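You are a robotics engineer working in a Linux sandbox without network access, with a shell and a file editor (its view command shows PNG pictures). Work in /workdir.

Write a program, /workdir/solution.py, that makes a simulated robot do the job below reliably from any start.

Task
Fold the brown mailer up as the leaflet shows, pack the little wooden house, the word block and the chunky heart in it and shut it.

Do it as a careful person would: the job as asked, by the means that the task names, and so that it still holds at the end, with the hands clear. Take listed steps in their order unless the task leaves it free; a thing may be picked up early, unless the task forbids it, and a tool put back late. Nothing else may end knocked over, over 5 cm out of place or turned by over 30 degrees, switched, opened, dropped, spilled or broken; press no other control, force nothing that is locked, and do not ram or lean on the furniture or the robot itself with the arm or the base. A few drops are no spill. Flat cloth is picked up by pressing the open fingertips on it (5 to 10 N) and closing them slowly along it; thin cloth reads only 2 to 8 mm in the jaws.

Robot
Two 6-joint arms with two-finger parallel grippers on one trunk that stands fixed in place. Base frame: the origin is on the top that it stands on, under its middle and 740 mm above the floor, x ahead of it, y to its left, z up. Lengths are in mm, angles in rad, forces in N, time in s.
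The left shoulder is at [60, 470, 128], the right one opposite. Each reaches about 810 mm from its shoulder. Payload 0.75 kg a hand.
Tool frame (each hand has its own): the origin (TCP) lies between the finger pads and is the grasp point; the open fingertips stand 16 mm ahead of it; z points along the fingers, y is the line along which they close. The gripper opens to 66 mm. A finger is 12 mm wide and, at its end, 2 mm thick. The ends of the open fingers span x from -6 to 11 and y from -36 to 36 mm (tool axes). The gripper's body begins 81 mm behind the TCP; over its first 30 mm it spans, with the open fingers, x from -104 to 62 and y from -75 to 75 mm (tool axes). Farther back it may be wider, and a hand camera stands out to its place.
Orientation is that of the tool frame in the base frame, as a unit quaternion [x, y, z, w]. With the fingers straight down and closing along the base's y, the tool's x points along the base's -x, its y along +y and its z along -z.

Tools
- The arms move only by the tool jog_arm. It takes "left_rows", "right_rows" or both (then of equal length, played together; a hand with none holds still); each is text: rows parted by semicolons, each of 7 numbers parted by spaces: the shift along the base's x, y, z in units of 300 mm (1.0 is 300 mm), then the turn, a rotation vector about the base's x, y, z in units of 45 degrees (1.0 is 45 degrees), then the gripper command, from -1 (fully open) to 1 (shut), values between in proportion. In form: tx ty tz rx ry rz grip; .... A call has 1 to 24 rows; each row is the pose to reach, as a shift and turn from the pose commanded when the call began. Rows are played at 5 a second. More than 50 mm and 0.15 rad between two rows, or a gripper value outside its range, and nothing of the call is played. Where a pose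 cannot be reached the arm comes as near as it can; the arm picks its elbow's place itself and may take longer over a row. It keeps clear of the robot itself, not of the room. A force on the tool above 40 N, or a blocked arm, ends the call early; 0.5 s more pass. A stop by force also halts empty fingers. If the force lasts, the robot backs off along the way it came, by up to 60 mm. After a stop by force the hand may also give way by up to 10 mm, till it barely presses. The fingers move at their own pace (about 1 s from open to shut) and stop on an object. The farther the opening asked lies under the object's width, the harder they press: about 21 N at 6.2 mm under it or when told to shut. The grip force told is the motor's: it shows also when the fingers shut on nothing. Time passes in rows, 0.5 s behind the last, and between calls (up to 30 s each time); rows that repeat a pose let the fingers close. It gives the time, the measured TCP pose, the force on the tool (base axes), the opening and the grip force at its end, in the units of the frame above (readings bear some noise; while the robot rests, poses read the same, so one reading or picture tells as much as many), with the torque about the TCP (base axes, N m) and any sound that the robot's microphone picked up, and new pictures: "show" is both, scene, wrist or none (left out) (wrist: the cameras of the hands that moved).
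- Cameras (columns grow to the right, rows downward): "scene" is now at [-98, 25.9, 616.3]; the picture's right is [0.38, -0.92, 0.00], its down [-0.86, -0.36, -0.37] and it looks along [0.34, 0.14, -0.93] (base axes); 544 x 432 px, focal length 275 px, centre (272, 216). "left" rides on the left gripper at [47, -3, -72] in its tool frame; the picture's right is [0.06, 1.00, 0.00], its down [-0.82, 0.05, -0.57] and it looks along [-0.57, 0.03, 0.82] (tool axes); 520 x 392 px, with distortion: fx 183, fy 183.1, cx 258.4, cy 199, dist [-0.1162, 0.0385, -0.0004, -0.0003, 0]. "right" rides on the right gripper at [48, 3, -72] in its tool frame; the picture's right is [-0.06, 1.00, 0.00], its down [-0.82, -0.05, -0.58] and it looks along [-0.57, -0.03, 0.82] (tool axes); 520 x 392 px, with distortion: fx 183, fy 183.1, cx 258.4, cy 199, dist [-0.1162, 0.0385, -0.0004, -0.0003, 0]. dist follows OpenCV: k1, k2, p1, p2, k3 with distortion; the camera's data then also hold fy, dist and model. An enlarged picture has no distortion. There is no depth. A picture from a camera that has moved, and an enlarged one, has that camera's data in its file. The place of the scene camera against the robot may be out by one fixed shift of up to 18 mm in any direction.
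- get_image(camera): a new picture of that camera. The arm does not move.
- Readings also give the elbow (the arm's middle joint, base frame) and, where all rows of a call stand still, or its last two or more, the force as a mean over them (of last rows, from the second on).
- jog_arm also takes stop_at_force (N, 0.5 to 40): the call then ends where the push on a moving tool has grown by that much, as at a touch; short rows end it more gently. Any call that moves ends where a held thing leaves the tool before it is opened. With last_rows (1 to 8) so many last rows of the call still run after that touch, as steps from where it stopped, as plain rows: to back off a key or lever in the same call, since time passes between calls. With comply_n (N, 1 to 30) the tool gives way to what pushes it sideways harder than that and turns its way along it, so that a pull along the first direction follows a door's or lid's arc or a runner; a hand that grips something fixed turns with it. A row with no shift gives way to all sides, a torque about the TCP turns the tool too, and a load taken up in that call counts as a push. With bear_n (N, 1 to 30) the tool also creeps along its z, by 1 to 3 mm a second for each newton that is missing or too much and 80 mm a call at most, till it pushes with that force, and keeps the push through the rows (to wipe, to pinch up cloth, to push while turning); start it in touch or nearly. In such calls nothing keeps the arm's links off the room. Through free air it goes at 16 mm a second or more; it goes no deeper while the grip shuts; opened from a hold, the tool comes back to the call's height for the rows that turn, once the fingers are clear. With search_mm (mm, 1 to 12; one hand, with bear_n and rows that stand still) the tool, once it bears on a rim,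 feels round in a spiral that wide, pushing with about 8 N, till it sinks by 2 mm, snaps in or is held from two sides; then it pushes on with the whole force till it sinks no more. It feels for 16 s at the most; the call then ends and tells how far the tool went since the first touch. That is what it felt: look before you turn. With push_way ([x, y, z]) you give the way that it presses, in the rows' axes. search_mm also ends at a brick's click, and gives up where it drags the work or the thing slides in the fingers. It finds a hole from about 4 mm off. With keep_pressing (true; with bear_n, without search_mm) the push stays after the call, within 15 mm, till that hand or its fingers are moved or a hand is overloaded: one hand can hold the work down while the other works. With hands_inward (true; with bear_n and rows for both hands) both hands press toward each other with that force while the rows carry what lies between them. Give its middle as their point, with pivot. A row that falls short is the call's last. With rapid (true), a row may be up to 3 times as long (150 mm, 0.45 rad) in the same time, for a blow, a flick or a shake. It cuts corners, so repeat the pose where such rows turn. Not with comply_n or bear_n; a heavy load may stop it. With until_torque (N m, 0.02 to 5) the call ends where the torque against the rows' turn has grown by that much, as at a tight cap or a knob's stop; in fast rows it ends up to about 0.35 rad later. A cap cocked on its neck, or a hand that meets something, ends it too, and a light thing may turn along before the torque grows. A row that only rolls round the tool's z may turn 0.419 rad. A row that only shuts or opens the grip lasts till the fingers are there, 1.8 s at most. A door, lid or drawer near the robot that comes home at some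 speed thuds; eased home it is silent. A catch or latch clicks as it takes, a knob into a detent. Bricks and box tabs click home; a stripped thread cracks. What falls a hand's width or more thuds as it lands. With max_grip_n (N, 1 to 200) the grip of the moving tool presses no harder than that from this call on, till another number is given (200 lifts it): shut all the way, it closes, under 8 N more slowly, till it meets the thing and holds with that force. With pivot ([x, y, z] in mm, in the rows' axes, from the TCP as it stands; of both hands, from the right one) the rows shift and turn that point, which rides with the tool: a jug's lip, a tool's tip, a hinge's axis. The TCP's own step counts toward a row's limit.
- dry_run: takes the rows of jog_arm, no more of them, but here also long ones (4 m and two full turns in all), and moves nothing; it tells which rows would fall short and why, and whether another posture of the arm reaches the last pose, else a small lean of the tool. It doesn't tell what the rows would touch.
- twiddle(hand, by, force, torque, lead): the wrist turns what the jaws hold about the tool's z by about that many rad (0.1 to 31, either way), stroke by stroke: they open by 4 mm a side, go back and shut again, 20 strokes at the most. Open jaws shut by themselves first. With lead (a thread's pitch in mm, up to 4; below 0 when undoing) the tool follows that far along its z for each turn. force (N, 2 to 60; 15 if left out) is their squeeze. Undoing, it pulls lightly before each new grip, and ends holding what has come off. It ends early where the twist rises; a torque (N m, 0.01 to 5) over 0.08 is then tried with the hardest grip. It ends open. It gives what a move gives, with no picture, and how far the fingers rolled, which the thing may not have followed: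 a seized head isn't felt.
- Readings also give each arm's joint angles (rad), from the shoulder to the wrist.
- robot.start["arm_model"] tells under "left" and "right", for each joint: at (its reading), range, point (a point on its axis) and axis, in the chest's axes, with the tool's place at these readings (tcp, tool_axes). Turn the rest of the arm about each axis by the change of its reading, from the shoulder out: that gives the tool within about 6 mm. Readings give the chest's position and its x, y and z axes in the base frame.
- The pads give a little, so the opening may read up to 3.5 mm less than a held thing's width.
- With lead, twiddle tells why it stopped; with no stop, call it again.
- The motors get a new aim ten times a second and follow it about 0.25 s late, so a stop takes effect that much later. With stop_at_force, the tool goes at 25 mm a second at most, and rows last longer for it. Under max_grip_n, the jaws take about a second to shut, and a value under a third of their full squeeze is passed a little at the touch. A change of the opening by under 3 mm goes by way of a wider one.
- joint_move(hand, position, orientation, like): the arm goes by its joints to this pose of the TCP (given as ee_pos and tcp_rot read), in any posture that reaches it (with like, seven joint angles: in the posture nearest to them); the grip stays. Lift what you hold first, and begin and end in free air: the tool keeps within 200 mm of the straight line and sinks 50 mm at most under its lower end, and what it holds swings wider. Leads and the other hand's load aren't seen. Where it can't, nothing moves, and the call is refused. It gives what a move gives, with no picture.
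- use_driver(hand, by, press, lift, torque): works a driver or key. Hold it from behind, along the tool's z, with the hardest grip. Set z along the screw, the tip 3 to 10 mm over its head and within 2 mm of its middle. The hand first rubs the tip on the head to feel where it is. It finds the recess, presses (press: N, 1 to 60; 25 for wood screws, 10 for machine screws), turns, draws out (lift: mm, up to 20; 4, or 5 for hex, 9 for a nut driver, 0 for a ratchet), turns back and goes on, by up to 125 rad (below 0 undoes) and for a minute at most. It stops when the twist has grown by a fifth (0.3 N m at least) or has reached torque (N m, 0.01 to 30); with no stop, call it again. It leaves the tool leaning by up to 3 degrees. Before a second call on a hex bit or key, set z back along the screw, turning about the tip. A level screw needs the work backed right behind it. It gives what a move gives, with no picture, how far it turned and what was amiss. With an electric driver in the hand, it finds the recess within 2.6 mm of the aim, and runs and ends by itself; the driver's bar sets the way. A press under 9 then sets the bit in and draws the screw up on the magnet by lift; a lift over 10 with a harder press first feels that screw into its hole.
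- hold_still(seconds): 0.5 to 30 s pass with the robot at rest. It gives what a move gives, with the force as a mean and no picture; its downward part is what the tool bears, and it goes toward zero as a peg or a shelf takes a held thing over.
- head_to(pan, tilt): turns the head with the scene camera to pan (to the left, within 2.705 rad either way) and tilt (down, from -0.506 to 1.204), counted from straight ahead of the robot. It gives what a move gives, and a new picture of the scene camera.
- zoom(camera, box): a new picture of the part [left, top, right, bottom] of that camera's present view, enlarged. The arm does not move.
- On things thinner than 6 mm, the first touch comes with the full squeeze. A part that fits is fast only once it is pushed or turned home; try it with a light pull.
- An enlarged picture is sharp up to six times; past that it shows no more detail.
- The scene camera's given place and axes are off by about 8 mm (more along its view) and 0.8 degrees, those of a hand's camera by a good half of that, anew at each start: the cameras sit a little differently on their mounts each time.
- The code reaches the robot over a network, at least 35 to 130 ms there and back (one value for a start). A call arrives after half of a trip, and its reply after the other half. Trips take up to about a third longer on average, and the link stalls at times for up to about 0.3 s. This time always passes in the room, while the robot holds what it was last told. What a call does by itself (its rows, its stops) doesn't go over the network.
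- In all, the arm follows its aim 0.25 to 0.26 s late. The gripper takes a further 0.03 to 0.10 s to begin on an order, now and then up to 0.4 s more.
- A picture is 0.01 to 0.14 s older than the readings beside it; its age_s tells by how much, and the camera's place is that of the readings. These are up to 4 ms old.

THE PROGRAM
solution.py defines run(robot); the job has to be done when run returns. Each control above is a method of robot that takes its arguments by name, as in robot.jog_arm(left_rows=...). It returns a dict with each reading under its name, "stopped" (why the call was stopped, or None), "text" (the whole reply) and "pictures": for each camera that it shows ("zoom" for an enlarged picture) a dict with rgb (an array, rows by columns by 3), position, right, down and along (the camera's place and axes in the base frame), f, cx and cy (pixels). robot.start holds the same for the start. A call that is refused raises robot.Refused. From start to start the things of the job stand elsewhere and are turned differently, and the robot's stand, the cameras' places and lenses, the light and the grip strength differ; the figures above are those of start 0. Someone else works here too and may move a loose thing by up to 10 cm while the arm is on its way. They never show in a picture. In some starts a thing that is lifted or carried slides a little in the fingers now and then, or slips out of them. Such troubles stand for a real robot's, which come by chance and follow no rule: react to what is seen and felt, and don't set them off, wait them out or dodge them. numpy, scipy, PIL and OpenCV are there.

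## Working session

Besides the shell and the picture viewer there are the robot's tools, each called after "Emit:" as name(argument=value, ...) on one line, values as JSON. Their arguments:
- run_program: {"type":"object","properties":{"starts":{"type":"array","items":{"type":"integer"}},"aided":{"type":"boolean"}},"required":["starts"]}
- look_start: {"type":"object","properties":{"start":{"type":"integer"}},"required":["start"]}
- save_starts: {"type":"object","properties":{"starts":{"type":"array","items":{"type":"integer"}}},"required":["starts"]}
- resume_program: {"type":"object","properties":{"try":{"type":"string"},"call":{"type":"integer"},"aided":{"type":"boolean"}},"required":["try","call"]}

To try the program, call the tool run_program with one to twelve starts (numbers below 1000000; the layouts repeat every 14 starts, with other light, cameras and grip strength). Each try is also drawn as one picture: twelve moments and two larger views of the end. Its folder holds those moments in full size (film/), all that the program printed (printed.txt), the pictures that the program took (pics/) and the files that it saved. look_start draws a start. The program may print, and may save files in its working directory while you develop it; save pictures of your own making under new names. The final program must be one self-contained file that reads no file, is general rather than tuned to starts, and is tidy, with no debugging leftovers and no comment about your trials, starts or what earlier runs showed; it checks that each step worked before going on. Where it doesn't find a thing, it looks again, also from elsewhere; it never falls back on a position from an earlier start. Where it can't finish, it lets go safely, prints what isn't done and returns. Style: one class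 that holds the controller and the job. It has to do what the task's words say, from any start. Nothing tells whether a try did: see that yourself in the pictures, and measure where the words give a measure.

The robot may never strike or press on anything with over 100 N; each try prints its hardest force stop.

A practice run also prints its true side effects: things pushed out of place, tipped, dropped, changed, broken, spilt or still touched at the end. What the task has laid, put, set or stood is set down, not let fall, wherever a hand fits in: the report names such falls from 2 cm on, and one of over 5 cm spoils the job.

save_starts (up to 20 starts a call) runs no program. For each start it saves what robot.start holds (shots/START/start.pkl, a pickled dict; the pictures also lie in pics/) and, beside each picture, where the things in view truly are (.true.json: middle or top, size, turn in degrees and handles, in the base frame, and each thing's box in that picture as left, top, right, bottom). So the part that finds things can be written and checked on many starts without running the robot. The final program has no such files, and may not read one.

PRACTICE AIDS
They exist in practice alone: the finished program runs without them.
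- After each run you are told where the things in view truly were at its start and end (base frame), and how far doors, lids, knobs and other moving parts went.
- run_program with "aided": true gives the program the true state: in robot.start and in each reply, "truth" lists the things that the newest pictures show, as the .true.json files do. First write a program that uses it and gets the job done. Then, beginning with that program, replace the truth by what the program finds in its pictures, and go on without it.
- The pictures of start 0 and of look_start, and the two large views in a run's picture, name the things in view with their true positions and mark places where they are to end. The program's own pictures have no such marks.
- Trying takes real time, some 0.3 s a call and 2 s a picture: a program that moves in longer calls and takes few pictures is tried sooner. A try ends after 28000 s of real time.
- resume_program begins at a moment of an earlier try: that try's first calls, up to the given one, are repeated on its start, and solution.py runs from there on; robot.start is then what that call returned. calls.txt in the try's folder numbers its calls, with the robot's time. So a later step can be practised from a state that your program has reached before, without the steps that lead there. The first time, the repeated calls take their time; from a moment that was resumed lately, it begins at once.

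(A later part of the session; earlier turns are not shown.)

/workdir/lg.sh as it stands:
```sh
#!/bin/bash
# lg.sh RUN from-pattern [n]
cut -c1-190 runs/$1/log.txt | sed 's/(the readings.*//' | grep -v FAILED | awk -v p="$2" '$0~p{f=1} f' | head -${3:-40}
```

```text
truly, at the end (base frame, mm): brown mailer middle [202.0, -19.0, 2.0], turned -93.0 degrees; little wooden house middle [216.0, 32.0, 11.0], turned 85.0 degrees; brown mailer inside top [206.0, -19.0, 3.0], turned -93.0 degrees; word block middle [212.0, -66.0, 11.0], turned -5.0 degrees; chunky heart middle [200.0, -16.0, 11.0], turned -5.0 degrees; order tray middle [119.0, 256.0, 8.0], turned 89.0 degrees; brown mailer right wall top middle [197.0, -106.0, 58.0], turned to 93.7 degrees (shut 90.0, open 0.0); brown mailer right back ear middle [226.0, -107.0, 28.0], turned to 89.5 degrees (shut 90.0, open 0.0); brown mailer right outer wall middle [197.0, -109.0, 30.0], turned to 89.5 degrees (shut 90.0, open 0.0); brown mailer right inner wall middle [198.0, -102.0, 30.0], turned to 85.5 degrees (shut 90.0, open 0.0); brown mailer right lid wing middle [199.0, -98.0, 35.0], turned to 90.1 degrees (shut 90.0, open 0.0); brown mailer right front ear middle [167.0, -105.0, 29.0], turned to 89.4 degrees (shut 90.0, open 0.0); brown mailer left wall top middle [206.0, 69.0, 58.0], turned to 94.6 degrees (shut 90.0, open 0.0); brown mailer left outer wall middle [206.0, 72.0, 30.0], turned to 89.5 degrees (shut 90.0, open 0.0); brown mailer left inner wall middle [206.0, 65.0, 30.0], turned to 84.7 degrees (shut 90.0, open 0.0); brown mailer left lid wing middle [206.0, 61.0, 36.0], turned to 88.9 degrees (shut 90.0, open 0.0)
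truly, parts that move: brown mailer right inner wall turns from 90 (shut) to 0 (open) degrees: 0 at the start, 0 to 108.9 on the way, 85.5 at the end; brown mailer left front ear turns from 90 (shut) to 0 (open) degrees: -0 at the start, -23.4 to 145.5 on the way, 89.4 at the end; brown mailer right wall top turns from 90 (shut) to 0 (open) degrees: 0 at the start, 0 to 99.6 on the way, 93.7 at the end; brown mailer left inner wall turns from 90 (shut) to 0 (open) degrees: 0 at the start, 0 to 108.8 on the way, 84.7 at the end; brown mailer right outer wall turns from 90 (shut) to 0 (open) degrees: -0 at the start, -0 to 90.5 on the way, 89.5 at the end; brown mailer left wall top turns from 90 (shut) to 0 (open) degrees: 0 at the start, 0 to 98.3 on the way, 94.6 at the end; brown mailer right back ear turns from 90 (shut) to 0 (open) degrees: 0 at the start, -27.8 to 145.7 on the way, 89.5 at the end; brown mailer front wall turns from 90 (shut) to 0 (open) degrees: 0 at the start, 0 to 144.8 on the way, 89 at the end
The mailer is folded, packed and shut.

start 78: the program ran to its end; ended at 1386 s after 691 calls; force stops 0; side effects: none; picture: runs/070_start78/film.png
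truly, at the start (base frame, mm): brown mailer middle [158.0, -74.0, 2.0], turned 67.0 degrees; little wooden house middle [119.0, 256.0, 13.0], turned 173.0 degrees; brown mailer inside top [154.0, -73.0, 3.0], turned 67.0 degrees; word block middle [39.0, 258.0, 13.0], turned 84.0 degrees; chunky heart middle [200.0, 254.0, 13.0], turned 97.0 degrees; brown mailer right front ear middle [274.0, -3.0, 2.0], turned to -0.0 degrees (shut 90.0, open 0.0); brown mailer right outer wall middle [204.0, 36.0, 2.0], turned to -0.0 degrees (shut 90.0, open 0.0); brown mailer right wall top middle [216.0, 65.0, 2.0], turned to 0.0 degrees (shut 90.0, open 0.0); brown mailer front wall middle [233.0, -105.0, 2.0], turned to 0.0 degrees (shut 90.0, open 0.0); brown mailer right inner wall middle [228.0, 94.0, 2.0], turned to 0.0 degrees (shut 90.0, open 0.0); brown mailer right back ear middle [127.0, 58.0, 2.0], turned to 0.0 degrees (shut 90.0, open 0.0); brown mailer back wall middle [83.0, -43.0, 2.0], turned to -0.0 degrees (shut 90.0, open 0.0); brown mailer left front ear middle [189.0, -207.0, 2.0], turned to -0.0 degrees (shut 90.0, open 0.0); brown mailer left outer wall middle [112.0, -185.0, 2.0], turned to -0.0 degrees (shut 90.0, open 0.0); brown mailer right lid wing middle [48.0, 80.0, 2.0], turned to 0.0 degrees (shut 90.0, open 0.0); brown mailer left wall top middle [100.0, -214.0, 2.0], turned to 0.0 degrees (shut 90.0, open 0.0)
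truly, at the end (base frame, mm): brown mailer middle [201.0, -21.0, 2.0], turned -93.0 degrees; little wooden house middle [218.0, 33.0, 11.0], turned 86.0 degrees; brown mailer inside top [205.0, -22.0, 3.0], turned -93.0 degrees; word block middle [211.0, -74.0, 11.0], turned -1.0 degrees; chunky heart middle [200.0, -20.0, 11.0], turned -4.0 degrees; order tray middle [119.0, 256.0, 8.0], turned 89.0 degrees; brown mailer right wall top middle [196.0, -109.0, 59.0], turned to 84.6 degrees (shut 90.0, open 0.0); brown mailer right back ear middle [225.0, -110.0, 28.0], turned to 89.5 degrees (shut 90.0, open 0.0); brown mailer right outer wall middle [196.0, -112.0, 30.0], turned to 89.5 degrees (shut 90.0, open 0.0); brown mailer right inner wall middle [197.0, -105.0, 31.0], turned to 94.7 degrees (shut 90.0, open 0.0); brown mailer right lid wing middle [198.0, -100.0, 35.0], turned to 91.4 degrees (shut 90.0, open 0.0); brown mailer right front ear middle [166.0, -107.0, 29.0], turned to 89.4 degrees (shut 90.0, open 0.0); brown mailer left wall top middle [206.0, 66.0, 58.0], turned to 94.6 degrees (shut 90.0, open 0.0); brown mailer left outer wall middle [206.0, 70.0, 30.0], turned to 89.5 degrees (shut 90.0, open 0.0); brown mailer left inner wall middle [206.0, 62.0, 30.0], turned to 84.7 degrees (shut 90.0, open 0.0); brown mailer left lid wing middle [206.0, 58.0, 36.0], turned to 88.9 degrees (shut 90.0, open 0.0)
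truly, parts that move: brown mailer right front ear turns from 90 (shut) to 0 (open) degrees: -0 at the start, -24.9 to 143.7 on the way, 89.4 at the end; brown mailer right outer wall turns from 90 (shut) to 0 (open) degrees: -0 at the start, -0 to 90.5 on the way, 89.5 at the end; brown mailer right wall top turns from 90 (shut) to 0 (open) degrees: 0 at the start, 0 to 98.6 on the way, 84.6 at the end; brown mailer front wall turns from 90 (shut) to 0 (open) degrees: 0 at the start, 0 to 145.3 on the way, 89 at the end; brown mailer right inner wall turns from 90 (shut) to 0 (open) degrees: 0 at the start, 0 to 101.6 on the way, 94.7 at the end; brown mailer right back ear turns from 90 (shut) to 0 (open) degrees: 0 at the start, -32.3 to 142.8 on the way, 89.5 at the end; brown mailer back wall turns from 90 (shut) to 0 (open) degrees: -0 at the start, -0.5 to 149.4 on the way, 91.3 at the end; brown mailer left front ear turns from 90 (shut) to 0 (open) degrees: -0 at the start, -24.9 to 144 on the way, 89.4 at the end
The mailer is folded, packed and shut.

start 61: the program ran to its end; ended at 1417 s after 717 calls; force stops 0; side effects: none; picture: runs/070_start61/film.png
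truly, at the start (base frame, mm): brown mailer middle [194.0, -11.0, 2.0], turned 60.0 degrees; little wooden house middle [215.0, 310.0, 13.0], turned 179.0 degrees; brown mailer inside top [190.0, -9.0, 3.0], turned 60.0 degrees; word block middle [135.0, 303.0, 13.0], turned 90.0 degrees; chunky heart middle [296.0, 317.0, 13.0], turned 103.0 degrees; order tray middle [215.0, 310.0, 8.0], turned 95.0 degrees; brown mailer right inner wall middle [286.0, 146.0, 2.0], turned to 0.0 degrees (shut 90.0, open 0.0); brown mailer right wall top middle [270.0, 119.0, 2.0], turned to 0.0 degrees (shut 90.0, open 0.0); brown mailer right back ear middle [181.0, 124.0, 2.0], turned to 0.0 degrees (shut 90.0, open 0.0); brown mailer right outer wall middle [254.0, 92.0, 2.0], turned to -0.0 degrees (shut 90.0, open 0.0); brown mailer right lid wing middle [105.0, 156.0, 2.0], turned to 0.0 degrees (shut 90.0, open 0.0); brown mailer right front ear middle [318.0, 44.0, 2.0], turned to -0.0 degrees (shut 90.0, open 0.0); brown mailer left front ear middle [207.0, -147.0, 2.0], turned to -0.0 degrees (shut 90.0, open 0.0)
truly, at the end (base frame, mm): brown mailer middle [206.0, -20.0, 2.0], turned -89.0 degrees; little wooden house middle [217.0, 32.0, 11.0], turned 91.0 degrees; brown mailer inside top [210.0, -20.0, 3.0], turned -89.0 degrees; word block middle [220.0, -69.0, 11.0], turned 3.0 degrees; chunky heart middle [205.0, -19.0, 11.0], turned -1.0 degrees; order tray middle [215.0, 310.0, 8.0], turned 95.0 degrees; brown mailer right wall top middle [207.0, -107.0, 59.0], turned to 83.8 degrees (shut 90.0, open 0.0); brown mailer right outer wall middle [207.0, -111.0, 30.0], turned to 89.5 degrees (shut 90.0, open 0.0); brown mailer right back ear middle [236.0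, -107.0, 28.0], turned to 89.5 degrees (shut 90.0, open 0.0); brown mailer right inner wall middle [207.0, -104.0, 31.0], turned to 95.4 degrees (shut 90.0, open 0.0); brown mailer right lid wing middle [208.0, -98.0, 36.0], turned to 93.5 degrees (shut 90.0, open 0.0); brown mailer left wall top middle [205.0, 68.0, 59.0], turned to 89.3 degrees (shut 90.0, open 0.0); brown mailer left back ear middle [234.0, 68.0, 28.0], turned to 89.5 degrees (shut 90.0, open 0.0); brown mailer left outer wall middle [205.0, 71.0, 30.0], turned to 89.5 degrees (shut 90.0, open 0.0); brown mailer left inner wall middle [205.0, 64.0, 31.0], turned to 90.0 degrees (shut 90.0, open 0.0); brown mailer left lid wing middle [206.0, 60.0, 36.0], turned to 88.9 degrees (shut 90.0, open 0.0)
truly, parts that move: brown mailer right inner wall turns from 90 (shut) to 0 (open) degrees: 0 at the start, 0 to 101.3 on the way, 95.4 at the end; brown mailer right wall top turns from 90 (shut) to 0 (open) degrees: 0 at the start, 0 to 99.1 on the way, 83.8 at the end; brown mailer right back ear turns from 90 (shut) to 0 (open) degrees: 0 at the start, -45 to 149.8 on the way, 89.5 at the end; brown mailer right outer wall turns from 90 (shut) to 0 (open) degrees: -0 at the start, -0 to 90.5 on the way, 89.5 at the end; brown mailer right lid wing turns from 90 (shut) to 0 (open) degrees: 0 at the start, 0 to 158.4 on the way, 93.5 at the end; brown mailer right front ear turns from 90 (shut) to 0 (open) degrees: -0 at the start, -33.9 to 141.7 on the way, 89.4 at the end; brown mailer left front ear turns from 90 (shut) to 0 (open) degrees: -0 at the start, -33.9 to 144.1 on the way, 89.4 at the end; brown mailer lid turns from 90 (shut) to 0 (open) degrees: -0 at the start, -4 to 91.3 on the way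, 91.2 at the end
The mailer is folded, packed and shut.

start 67: the program ran to its end; ended at 1442 s after 734 calls; force stops 0; side effects: none; picture: runs/070_start67/film.png
truly, at the start (base frame, mm): brown mailer middle [200.0, -116.0, 2.0], turned 66.0 degrees; little wooden house middle [86.0, 214.0, 13.0], turned 12.0 degrees; brown mailer inside top [196.0, -115.0, 3.0], turned 66.0 degrees; word block middle [162.0, 239.0, 13.0], turned -77.0 degrees; chunky heart middle [9.0, 188.0, 13.0], turned -64.0 degrees; brown mailer right front ear middle [318.0, -49.0, 2.0], turned to -0.0 degrees (shut 90.0, open 0.0); brown mailer right outer wall middle [249.0, -8.0, 2.0], turned to -0.0 degrees (shut 90.0, open 0.0); brown mailer right wall top middle [262.0, 21.0, 2.0], turned to 0.0 degrees (shut 90.0, open 0.0); brown mailer right inner wall middle [275.0, 50.0, 2.0], turned to 0.0 degrees (shut 90.0, open 0.0); brown mailer front wall middle [273.0, -150.0, 2.0], turned to 0.0 degrees (shut 90.0, open 0.0); brown mailer right back ear middle [173.0, 17.0, 2.0], turned to 0.0 degrees (shut 90.0, open 0.0); brown mailer back wall middle [126.0, -83.0, 2.0], turned to -0.0 degrees (shut 90.0, open 0.0); brown mailer left front ear middle [227.0, -250.0, 2.0], turned to -0.0 degrees (shut 90.0, open 0.0); brown mailer left outer wall middle [150.0, -225.0, 2.0], turned to -0.0 degrees (shut 90.0, open 0.0); brown mailer right lid wing middle [95.0, 41.0, 2.0], turned to 0.0 degrees (shut 90.0, open 0.0); order tray middle [86.0, 214.0, 8.0], turned -72.0 degrees
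truly, at the end (base frame, mm): brown mailer middle [207.0, -13.0, 2.0], turned -95.0 degrees; little wooden house middle [224.0, 30.0, 11.0], turned -95.0 degrees; brown mailer inside top [211.0, -13.0, 3.0], turned -95.0 degrees; word block middle [212.0, -61.0, 11.0], turned 176.0 degrees; chunky heart middle [204.0, -17.0, 11.0], turned 176.0 degrees; order tray middle [86.0, 214.0, 8.0], turned -72.0 degrees; brown mailer right wall top middle [199.0, -100.0, 59.0], turned to 86.2 degrees (shut 90.0, open 0.0); brown mailer right back ear middle [228.0, -103.0, 28.0], turned to 89.5 degrees (shut 90.0, open 0.0); brown mailer right outer wall middle [198.0, -104.0, 30.0], turned to 89.5 degrees (shut 90.0, open 0.0); brown mailer right inner wall middle [199.0, -97.0, 31.0], turned to 93.2 degrees (shut 90.0, open 0.0); brown mailer right lid wing middle [200.0, -90.0, 36.0], turned to 94.8 degrees (shut 90.0, open 0.0); brown mailer right front ear middle [169.0, -98.0, 29.0], turned to 89.4 degrees (shut 90.0, open 0.0); brown mailer left wall top middle [215.0, 74.0, 59.0], turned to 87.4 degrees (shut 90.0, open 0.0); brown mailer left outer wall middle [215.0, 78.0, 30.0], turned to 89.5 degrees (shut 90.0, open 0.0); brown mailer left inner wall middle [214.0, 71.0, 31.0], turned to 91.9 degrees (shut 90.0, open 0.0); brown mailer left lid wing middle [215.0, 66.0, 36.0], turned to 90.4 degrees (shut 90.0, open 0.0)
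truly, parts that move: brown mailer right front ear turns from 90 (shut) to 0 (open) degrees: -0 at the start, -27.9 to 139.9 on the way, 89.4 at the end; brown mailer right outer wall turns from 90 (shut) to 0 (open) degrees: -0 at the start, -0 to 90.5 on the way, 89.5 at the end; brown mailer right wall top turns from 90 (shut) to 0 (open) degrees: 0 at the start, 0 to 99.4 on the way, 86.2 at the end; brown mailer right inner wall turns from 90 (shut) to 0 (open) degrees: 0 at the start, 0 to 110.3 on the way, 93.2 at the end; brown mailer front wall turns from 90 (shut) to 0 (open) degrees: 0 at the start, 0 to 146.9 on the way, 89 at the end; brown mailer right back ear turns from 90 (shut) to 0 (open) degrees: 0 at the start, -27.8 to 152.8 on the way, 89.5 at the end; brown mailer back wall turns from 90 (shut) to 0 (open) degrees: -0 at the start, -0.2 to 148.2 on the way, 91.3 at the end; brown mailer left front ear turns from 90 (shut) to 0 (open) degrees: -0 at the start, -27.9 to 135.4 on the way, 89.4 at the end
The mailer is folded, packed and shut.

start 65: the program ran to its end; ended at 1481 s after 712 calls; force stops 0; side effects: none; picture: runs/070_start65/film.png
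truly, at the start (base frame, mm): brown mailer middle [185.0, -36.0, 2.0], turned 124.0 degrees; little wooden house middle [125.0, 252.0, 13.0], turned 166.0 degrees; brown mailer inside top [182.0, -39.0, 3.0], turned 124.0 degrees; word block middle [46.0, 263.0, 13.0], turned 77.0 degrees; chunky heart middle [205.0, 240.0, 13.0], turned 90.0 degrees; order tray middle [125.0, 252.0, 8.0], turned 82.0 degrees; brown mailer left inner wall middle [288.0, -188.0, 2.0], turned to 0.0 degrees (shut 90.0, open 0.0); brown mailer left wall top middle [270.0, -162.0, 2.0], turned to 0.0 degrees (shut 90.0, open 0.0); brown mailer right front ear middle [190.0, 100.0, 2.0], turned to -0.0 degrees (shut 90.0, open 0.0); brown mailer left outer wall middle [252.0, -135.0, 2.0], turned to -0.0 degrees (shut 90.0, open 0.0); brown mailer left back ear middle [181.0, -172.0, 2.0], turned to 0.0 degrees (shut 90.0, open 0.0); brown mailer left lid wing middle [108.0, -210.0, 2.0], turned to 0.0 degrees (shut 90.0, open 0.0); brown mailer right inner wall middle [83.0, 115.0, 2.0], turned to 0.0 degrees (shut 90.0, open 0.0); brown mailer right wall top middle [101.0, 89.0, 2.0], turned to 0.0 degrees (shut 90.0, open 0.0); brown mailer left front ear middle [313.0, -83.0, 2.0], turned to -0.0 degrees (shut 90.0, open 0.0)
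truly, at the end (base frame, mm): brown mailer middle [207.0, -23.0, 2.0], turned -91.0 degrees; little wooden house middle [221.0, 25.0, 11.0], turned 91.0 degrees; brown mailer inside top [211.0, -23.0, 3.0], turned -91.0 degrees; word block middle [221.0, -76.0, 11.0], turned 1.0 degrees; chunky heart middle [207.0, -25.0, 11.0], turned -2.0 degrees; order tray middle [125.0, 251.0, 8.0], turned 82.0 degrees; brown mailer right wall top middle [206.0, -111.0, 58.0], turned to 94.2 degrees (shut 90.0, open 0.0); brown mailer right back ear middle [235.0, -111.0, 28.0], turned to 89.5 degrees (shut 90.0, open 0.0); brown mailer right outer wall middle [206.0, -114.0, 30.0], turned to 89.5 degrees (shut 90.0, open 0.0); brown mailer right inner wall middle [206.0, -107.0, 30.0], turned to 85.1 degrees (shut 90.0, open 0.0); brown mailer right lid wing middle [207.0, -101.0, 36.0], turned to 95.8 degrees (shut 90.0, open 0.0); brown mailer right front ear middle [176.0, -111.0, 29.0], turned to 89.4 degrees (shut 90.0, open 0.0); brown mailer left wall top middle [208.0, 64.0, 58.0], turned to 94.9 degrees (shut 90.0, open 0.0); brown mailer left outer wall middle [208.0, 68.0, 30.0], turned to 89.5 degrees (shut 90.0, open 0.0); brown mailer left inner wall middle [208.0, 61.0, 30.0], turned to 84.4 degrees (shut 90.0, open 0.0); brown mailer left lid wing middle [209.0, 56.0, 36.0], turned to 89.3 degrees (shut 90.0, open 0.0)
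truly, parts that move: brown mailer left inner wall turns from 90 (shut) to 0 (open) degrees: 0 at the start, 0 to 108.7 on the way, 84.4 at the end; brown mailer left wall top turns from 90 (shut) to 0 (open) degrees: 0 at the start, 0 to 98.9 on the way, 94.9 at the end; brown mailer right front ear turns from 90 (shut) to 0 (open) degrees: -0 at the start, -30.8 to 141 on the way, 89.4 at the end; brown mailer left outer wall turns from 90 (shut) to 0 (open) degrees: -0 at the start, -0.1 to 90.5 on the way, 89.5 at the end; brown mailer left back ear turns from 90 (shut) to 0 (open) degrees: 0 at the start, -33.4 to 150.5 on the way, 89.5 at the end; brown mailer left lid wing turns from 90 (shut) to 0 (open) degrees: 0 at the start, -0.1 to 152.6 on the way, 89.3 at the end; brown mailer right inner wall turns from 90 (shut) to 0 (open) degrees: 0 at the start, 0 to 108.8 on the way, 85.1 at the end; brown mailer right wall top turns from 90 (shut) to 0 (open) degrees: 0 at the start, 0 to 98.9 on the way, 94.2 at the end
pack broke off: the chunky heart has been moved
The mailer is folded, packed and shut.

start 57: the program ran to its end; ended at 1423 s after 679 calls; force stops 0; side effects: none; picture: runs/070_start57/film.png
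truly, at the start (base frame, mm): brown mailer middle [250.0, -113.0, 2.0], turned 86.0 degrees; little wooden house middle [217.0, 333.0, 13.0], turned -3.0 degrees; brown mailer inside top [246.0, -112.0, 3.0], turned 86.0 degrees; word block middle [297.0, 337.0, 13.0], turned -92.0 degrees; chunky heart middle [136.0, 329.0, 13.0], turned -79.0 degrees; brown mailer left inner wall middle [237.0, -295.0, 2.0], turned to 0.0 degrees (shut 90.0, open 0.0); brown mailer left front ear middle [321.0, -228.0, 2.0], turned to -0.0 degrees (shut 90.0, open 0.0); brown mailer left wall top middle [239.0, -264.0, 2.0], turned to 0.0 degrees (shut 90.0, open 0.0); order tray middle [217.0, 333.0, 8.0], turned -87.0 degrees; brown mailer left outer wall middle [241.0, -232.0, 2.0], turned to -0.0 degrees (shut 90.0, open 0.0); brown mailer left back ear middle [162.0, -217.0, 2.0], turned to 0.0 degrees (shut 90.0, open 0.0); brown mailer front wall middle [330.0, -118.0, 2.0], turned to 0.0 degrees (shut 90.0, open 0.0)
truly, at the end (base frame, mm): brown mailer middle [205.0, -5.0, 2.0], turned -92.0 degrees; little wooden house middle [221.0, 47.0, 11.0], turned -93.0 degrees; brown mailer inside top [209.0, -5.0, 3.0], turned -92.0 degrees; word block middle [217.0, -56.0, 11.0], turned -178.0 degrees; chunky heart middle [205.0, -6.0, 11.0], turned 180.0 degrees; order tray middle [223.0, 296.0, 8.0], turned -96.0 degrees; brown mailer right wall top middle [201.0, -92.0, 58.0], turned to 94.1 degrees (shut 90.0, open 0.0); brown mailer left wall top middle [209.0, 83.0, 58.0], turned to 94.6 degrees (shut 90.0, open 0.0); brown mailer right back ear middle [230.0, -93.0, 28.0], turned to 89.5 degrees (shut 90.0, open 0.0); brown mailer right outer wall middle [201.0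, -96.0, 30.0], turned to 89.5 degrees (shut 90.0, open 0.0); brown mailer right inner wall middle [202.0, -88.0, 30.0], turned to 85.1 degrees (shut 90.0, open 0.0); brown mailer right lid wing middle [203.0, -83.0, 36.0], turned to 92.7 degrees (shut 90.0, open 0.0); brown mailer left outer wall middle [209.0, 86.0, 30.0], turned to 89.5 degrees (shut 90.0, open 0.0); brown mailer left back ear middle [238.0, 82.0, 28.0], turned to 89.5 degrees (shut 90.0, open 0.0); brown mailer left inner wall middle [209.0, 79.0, 30.0], turned to 84.7 degrees (shut 90.0, open 0.0); brown mailer left lid wing middle [209.0, 75.0, 36.0], turned to 89.9 degrees (shut 90.0, open 0.0)
truly, parts that move: brown mailer left inner wall turns from 90 (shut) to 0 (open) degrees: 0 at the start, 0 to 108.8 on the way, 84.7 at the end; brown mailer left front ear turns from 90 (shut) to 0 (open) degrees: -0 at the start, -18.6 to 144.5 on the way, 89.4 at the end; brown mailer left wall top turns from 90 (shut) to 0 (open) degrees: 0 at the start, 0 to 95 on the way, 94.6 at the end; brown mailer left outer wall turns from 90 (shut) to 0 (open) degrees: -0 at the start, -0.1 to 90.5 on the way, 89.5 at the end; brown mailer left back ear turns from 90 (shut) to 0 (open) degrees: 0 at the start, -25.6 to 143.6 on the way, 89.5 at the end; brown mailer front wall turns from 90 (shut) to 0 (open) degrees: 0 at the start, 0 to 142.9 on the way, 89 at the end; brown mailer right inner wall turns from 90 (shut) to 0 (open) degrees: 0 at the start, 0 to 99 on the way, 85.1 at the end; brown mailer right wall top turns from 90 (shut) to 0 (open) degrees: 0 at the start, 0 to 99.1 on the way, 94.1 at the end
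The mailer is folded, packed and shut.

start 82: the program ran to its end; ended at 1451 s after 725 calls; force stops 0; side effects: none; picture: runs/070_start82/film.png
truly, at the start (base frame, mm): brown mailer middle [171.0, -74.0, 2.0], turned 107.0 degrees; little wooden house middle [74.0, 235.0, 13.0], turned -173.0 degrees; brown mailer inside top [167.0, -75.0, 3.0], turned 107.0 degrees; word block middle [-4.0, 217.0, 13.0], turned 98.0 degrees; chunky heart middle [153.0, 253.0, 13.0], turned 111.0 degrees; brown mailer front wall middle [248.0, -51.0, 2.0], turned to -0.0 degrees (shut 90.0, open 0.0); brown mailer right front ear middle [215.0, 54.0, 2.0], turned to -0.0 degrees (shut 90.0, open 0.0); brown mailer right outer wall middle [136.0, 40.0, 2.0], turned to -0.0 degrees (shut 90.0, open 0.0); brown mailer left front ear middle [279.0, -157.0, 2.0], turned to -0.0 degrees (shut 90.0, open 0.0); brown mailer right wall top middle [127.0, 71.0, 2.0], turned to 0.0 degrees (shut 90.0, open 0.0); brown mailer right inner wall middle [118.0, 101.0, 2.0], turned to 0.0 degrees (shut 90.0, open 0.0); brown mailer left outer wall middle [206.0, -189.0, 2.0], turned to -0.0 degrees (shut 90.0, open 0.0); brown mailer back wall middle [93.0, -98.0, 2.0], turned to -0.0 degrees (shut 90.0, open 0.0); brown mailer right back ear middle [63.0, 8.0, 2.0], turned to 0.0 degrees (shut 90.0, open 0.0); brown mailer left wall top middle [215.0, -219.0, 2.0], turned to 0.0 degrees (shut 90.0, open 0.0); brown mailer left inner wall middle [224.0, -249.0, 2.0], turned to 0.0 degrees (shut 90.0, open 0.0)
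truly, at the end (base frame, mm): brown mailer middle [193.0, -14.0, 2.0], turned -91.0 degrees; little wooden house middle [207.0, 41.0, 11.0], turned 88.0 degrees; brown mailer inside top [197.0, -14.0, 3.0], turned -91.0 degrees; word block middle [208.0, -65.0, 11.0], turned -1.0 degrees; chunky heart middle [192.0, -12.0, 11.0], turned 0.0 degrees; order tray middle [74.0, 235.0, 8.0], turned 103.0 degrees; brown mailer right wall top middle [191.0, -101.0, 58.0], turned to 94.2 degrees (shut 90.0, open 0.0); brown mailer right back ear middle [220.0, -102.0, 28.0], turned to 89.5 degrees (shut 90.0, open 0.0); brown mailer right outer wall middle [191.0, -105.0, 30.0], turned to 89.5 degrees (shut 90.0, open 0.0); brown mailer right inner wall middle [191.0, -98.0, 30.0], turned to 85.1 degrees (shut 90.0, open 0.0); brown mailer right lid wing middle [192.0, -93.0, 35.0], turned to 90.9 degrees (shut 90.0, open 0.0); brown mailer left wall top middle [195.0, 74.0, 58.0], turned to 94.8 degrees (shut 90.0, open 0.0); brown mailer left outer wall middle [195.0, 77.0, 30.0], turned to 89.5 degrees (shut 90.0, open 0.0); brown mailer left inner wall middle [195.0, 70.0, 30.0], turned to 84.4 degrees (shut 90.0, open 0.0); brown mailer left lid wing middle [195.0, 65.0, 36.0], turned to 92.4 degrees (shut 90.0, open 0.0); brown mailer lid middle [193.0, -14.0, 56.0], turned to 91.2 degrees (shut 90.0, open 0.0)
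truly, parts that move: brown mailer front wall turns from 90 (shut) to 0 (open) degrees: -0 at the start, -0 to 143.6 on the way, 89 at the end; brown mailer right front ear turns from 90 (shut) to 0 (open) degrees: -0 at the start, -20.4 to 143.3 on the way, 89.4 at the end; brown mailer right outer wall turns from 90 (shut) to 0 (open) degrees: -0 at the start, -0 to 90.5 on the way, 89.5 at the end; brown mailer left front ear turns from 90 (shut) to 0 (open) degrees: -0 at the start, -20.4 to 150.3 on the way, 89.4 at the end; brown mailer right wall top turns from 90 (shut) to 0 (open) degrees: 0 at the start, 0 to 98.9 on the way, 94.2 at the end; brown mailer right inner wall turns from 90 (shut) to 0 (open) degrees: 0 at the start, 0 to 107.8 on the way, 85.1 at the end; brown mailer left outer wall turns from 90 (shut) to 0 (open) degrees: -0 at the start, -0.1 to 90.5 on the way, 89.5 at the end; brown mailer back wall turns from 90 (shut) to 0 (open) degrees: -0 at the start, -0.7 to 150.4 on the way, 91.3 at the end
The mailer is folded, packed and shut.
```

```bash
cd /workdir; ./lg.sh 070_start80 "^crease_tuck" 60 | cut -c1-170; echo; ./lg.sh 070_start57 "gauge" 14 | cut -c1-150; ./lg.sh 070_start57 "^lock_side right" 34 | cut -c1-150 | grep -v ">>"
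```

```text
crease_tuck left #563 t=1228 real=1840
   #577 dwell: moved [0.5 0.6] -0.5 tuck=110
  #591 SEEN 0.83 4s [214.  15.] -88 lid=0 tuck=27 | ERR [1. 1.] 0 
crease_tuck left #591 t=1288 real=1943
   #604 dwell: moved [ 1.3 15.4] -9.7 tilt3 BW=84 i+=89 lid=-7 t+=91 tuck=129
  #616 SEEN 0.86 3s [231.  15.] -98 BW=85 lid=1 tuck=78 | ERR [0. 1.] -0 
move_mailer left #616 t=1340 real=2018
  #627 SEEN 0.88 1s [213.  17.] -90 FW=89 | ERR [0. 1.] 0 
fold_wing left #627 t=1365 real=2039
   #649 dwell: moved [ 1.2 -0.4] -0.5 tilt2 i+=89 lid=-4 tuck=78 w-=155
  #666 SEEN 0.89 2s [213.  16.] -91 BW=89 w-=91 | ERR [0. 1.] 0 
fold_wing right #666 t=1430 real=2127
   #691 dwell: moved [-0.4  0.4] -0.2 tilt2 lid=-3 tuck=78 w+=150
  #708 SEEN 0.86 2s [215.  19.] -90 BW=92 w+=89 | ERR [1. 1.] 0 
tuck_in left #708 t=1496 real=2227
  #745 SEEN 0.81 3s [215.  19.] -89 lid=37 tuck=72 | ERR [1. 1.] 0 
crease_tuck right #745 t=1549 real=2306
   #760 dwell: moved [2.8 9.9] 6.2 BW=83 i-=93 lid=-11 t-=86 tuck=90 w+=94
  #774 SEEN 0.78 7s [227.  16.] -82 lid=-2 tuck=34 w+=84 | ERR [0. 0.] -0 
crease_tuck left #774 t=1613 real=2393
   tight left 0.4/3
   #788 dwell: moved [ 1.4 -0. ] -0.1 BW=84 i+=89 lid=5 tuck=125
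  #802 SEEN 0.77 7s [227.  16.] -82 lid=-2 tuck=33 | ERR [0. 1.] 0 
crease_tuck right #802 t=1679 real=2497
   #816 dwell: moved [0.6 0.7] 0.6 BW=84 lid=10 tuck=115
  #830 SEEN 0.79 7s [228.  16.] -82 lid=-4 tuck=35 w+=86 | ERR [0. 1.] 0 
end #830 t=1741 real=2594

gauge [-1.5  0.1  0. ] 0.1
   arranged bend_front: 4 rehearsals 0s drag_blank right (array([ 300., -112.]), 86)
drag_blank right #50 t=80 real=118
  #60 SEEN 0.94 2s [ 290. -111.] 86  | ERR [-0.  0.] 0 
   arranged bend_front: 4 rehearsals 7s drag_blank right (array([ 300., -111.]), 86)
drag_blank right #60 t=100 real=164
  #70 SEEN 0.94 2s [ 295. -111.] 86  | ERR [-0.  0.] -0 
bend_front right #70 t=122 real=191
   #85 dwell: moved [1.1 4.3] -2.0 FW=143 e+f=-19 e-f=-19
  #93 SEEN 0.93 4s [ 291. -109.] 84 FW=79 e+f=-7 e-f=-8 w-=7 | ERR [0. 0.] -0 w-=7
move_mailer right #93 t=175 real=281
  #106 SEEN 0.91 4s [214. -23.] -91 FW=84 w-=-0 | ERR [ 1. -0.] -0 
raise_back right #106 t=207 real=327
   #132 dwell: moved [-5.7 -3.9] -0.4 BW=100 FW=85 e+b=10
lock_side right #400 t=903 real=1457
  #436 SEEN 0.92 1s [204.  -3.] -92 e+b=90 i+=90 o+=90 t+=90 | ERR [ 1. -0.] -0  t+:83
  #437 SEEN 0.91 2s [204.  -3.] -92  | ERR [ 1. -0.] -0 
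pack little wooden house #439 t=995 real=1566
   locate house 110 0.86 [219. 294.  21.] -12 err [-2. -2.  0.] tilt0
   locate house 110 0.78 [220. 294.  21.] -12 err [-1. -2.  0.] tilt0
  #451 SEEN 0.90 1s [204.  -3.] -92  | ERR [ 1. -1.] 0 
   locate house 16 0.57 [219. 145.  84.] -92 err [-1. -2. -0.] tilt0
  #463 SEEN 0.91 1s [203.   2.] -94  | ERR [ 1. -0.] 0 
   locate house 80 0.86 [-44.  11.  19.] -94 err [-1. -1.  0.] tilt0
pack word block #465 t=1043 real=1613
   locate block 110 0.84 [298. 286.  21.] 170 err [-2. -1.  0.] tilt0
   locate block 110 0.88 [298. 286.  21.] 170 err [-1. -1.  0.] tilt0
  #477 SEEN 0.89 2s [202.  -1.] -95  | ERR [ 1. -0.] 0 
   locate block 16 0.86 [222. 149.  83.] 86 err [-1. -1. -2.] tilt1
  #490 SEEN 0.91 1s [202.  -5.] -94  | ERR [1. 0.] -0 
   locate house 80 0.86 [-46.  11.  19.] -92 err [-1.  0.  0.] tilt0
   locate block 80 0.78 [44. 12. 19.] 86 err [-0.  0.  0.] tilt0
pack chunky heart #492 t=1093 real=1660
   locate heart 110 0.91 [139. 303.  21.] 2 err [-0. -1.  0.] tilt0
   locate heart 110 0.89 [140. 302.  21.] 2 err [ 0. -2.  0.] tilt0
  #504 SEEN 0.91 2s [202.  -5.] -94  | ERR [ 1. -0.] -0 
   locate heart 16 0.87 [207. 141.  84.] -92 err [-2. -3. -2.] tilt1
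  #517 SEEN 0.91 1s [202.  -5.] -94  | ERR [1. 0.] -0 
   locate house 80 0.87 [-52.  12.  19.] -94 err [-1. -0.  0.] tilt0
   locate block 80 0.78 [51. 13. 19.] 88 err [-1.  0.  0.] tilt0
   locate heart 80 0.91 [ 2. -0. 19.] -92 err [ 0. -0.  0.] tilt0
crease_tuck right #518 t=1142 real=1710
   #530 dwell: moved [-1.5  0.7] 1.2 lid=-12 tuck=105
  #542 SEEN 0.91 3s [204.  -4.] -93 lid=-2 tuck=62 | ERR [ 1. -0.] 0 
fold_wing right #542 t=1192 real=1782
   #566 dwell: moved [-0.9 -0.6] 0.9 tilt2 lid=-4 tuck=62 w+=157
```

View /workdir/runs/070_start57/film.png

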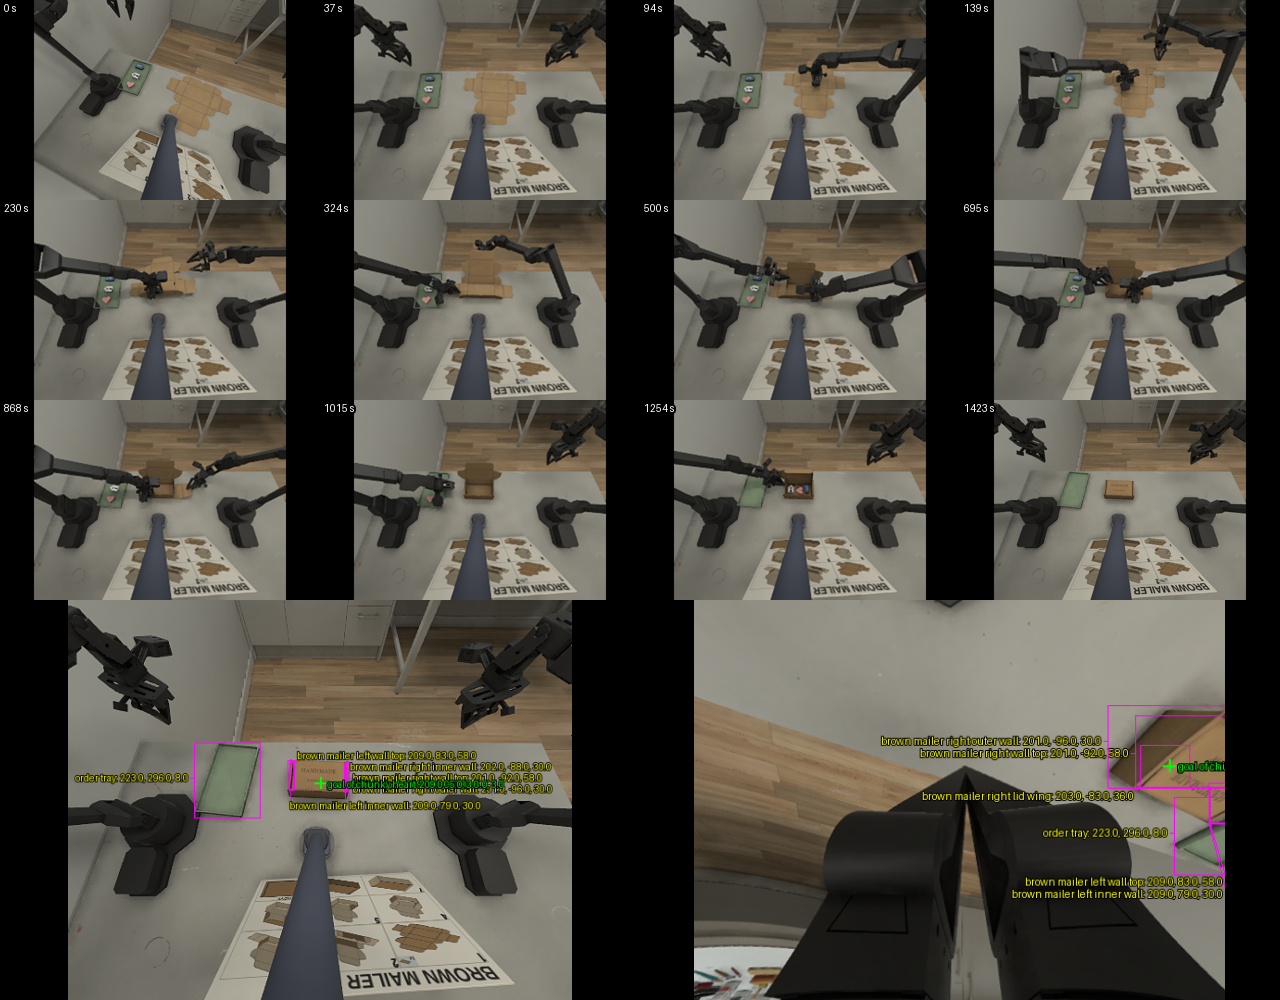

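```bash
cd /workdir && ls && wc -l src/*.py && cat mk.sh
```

```text
an.py
an2.py
base.py
cal0.py
e.py
e2.py
e_.py
ed.py
fit0.py
fit_013_start1.pkl
fit_013_start15.pkl
fr0.py
fr1.py
geo.py
k1.txt
k2.txt
kin.py
last.sh
lay.py
lg.sh
lk.py
mk.sh
mont.py
o0.txt
o1.txt
opt.py
opt2.py
ov.py
pics
pl.py
rect.py
rs.py
runs
shots
solution.py
src
src_bak_053
src_bak_054
src_bak_058
src_bak_059
src_bak_061
src_bak_062
src_bak_069
src_bak_070
start0
t.py
t2.py
t3.py
t4.py
t5.py
t6.py
t7.py
t8.py
t9.py
t_.py
tr.py
trk.py
v
why.py
   114 src/dev.py
   258 src/p0.py
   265 src/p1.py
   207 src/p2.py
   197 src/p2b.py
    84 src/p2c.py
   571 src/p3.py
   106 src/p4.py
   168 src/p5.py
   155 src/p6.py
     2 src/x.py
  2127 total
#!/bin/bash
cd /workdir; cat src/p0.py src/p1.py src/p2.py src/p2b.py src/p2c.py src/p3.py src/p4.py src/p5.py src/p6.py src/dev.py src/x.py > solution.py; python3 -c "import solution"
```

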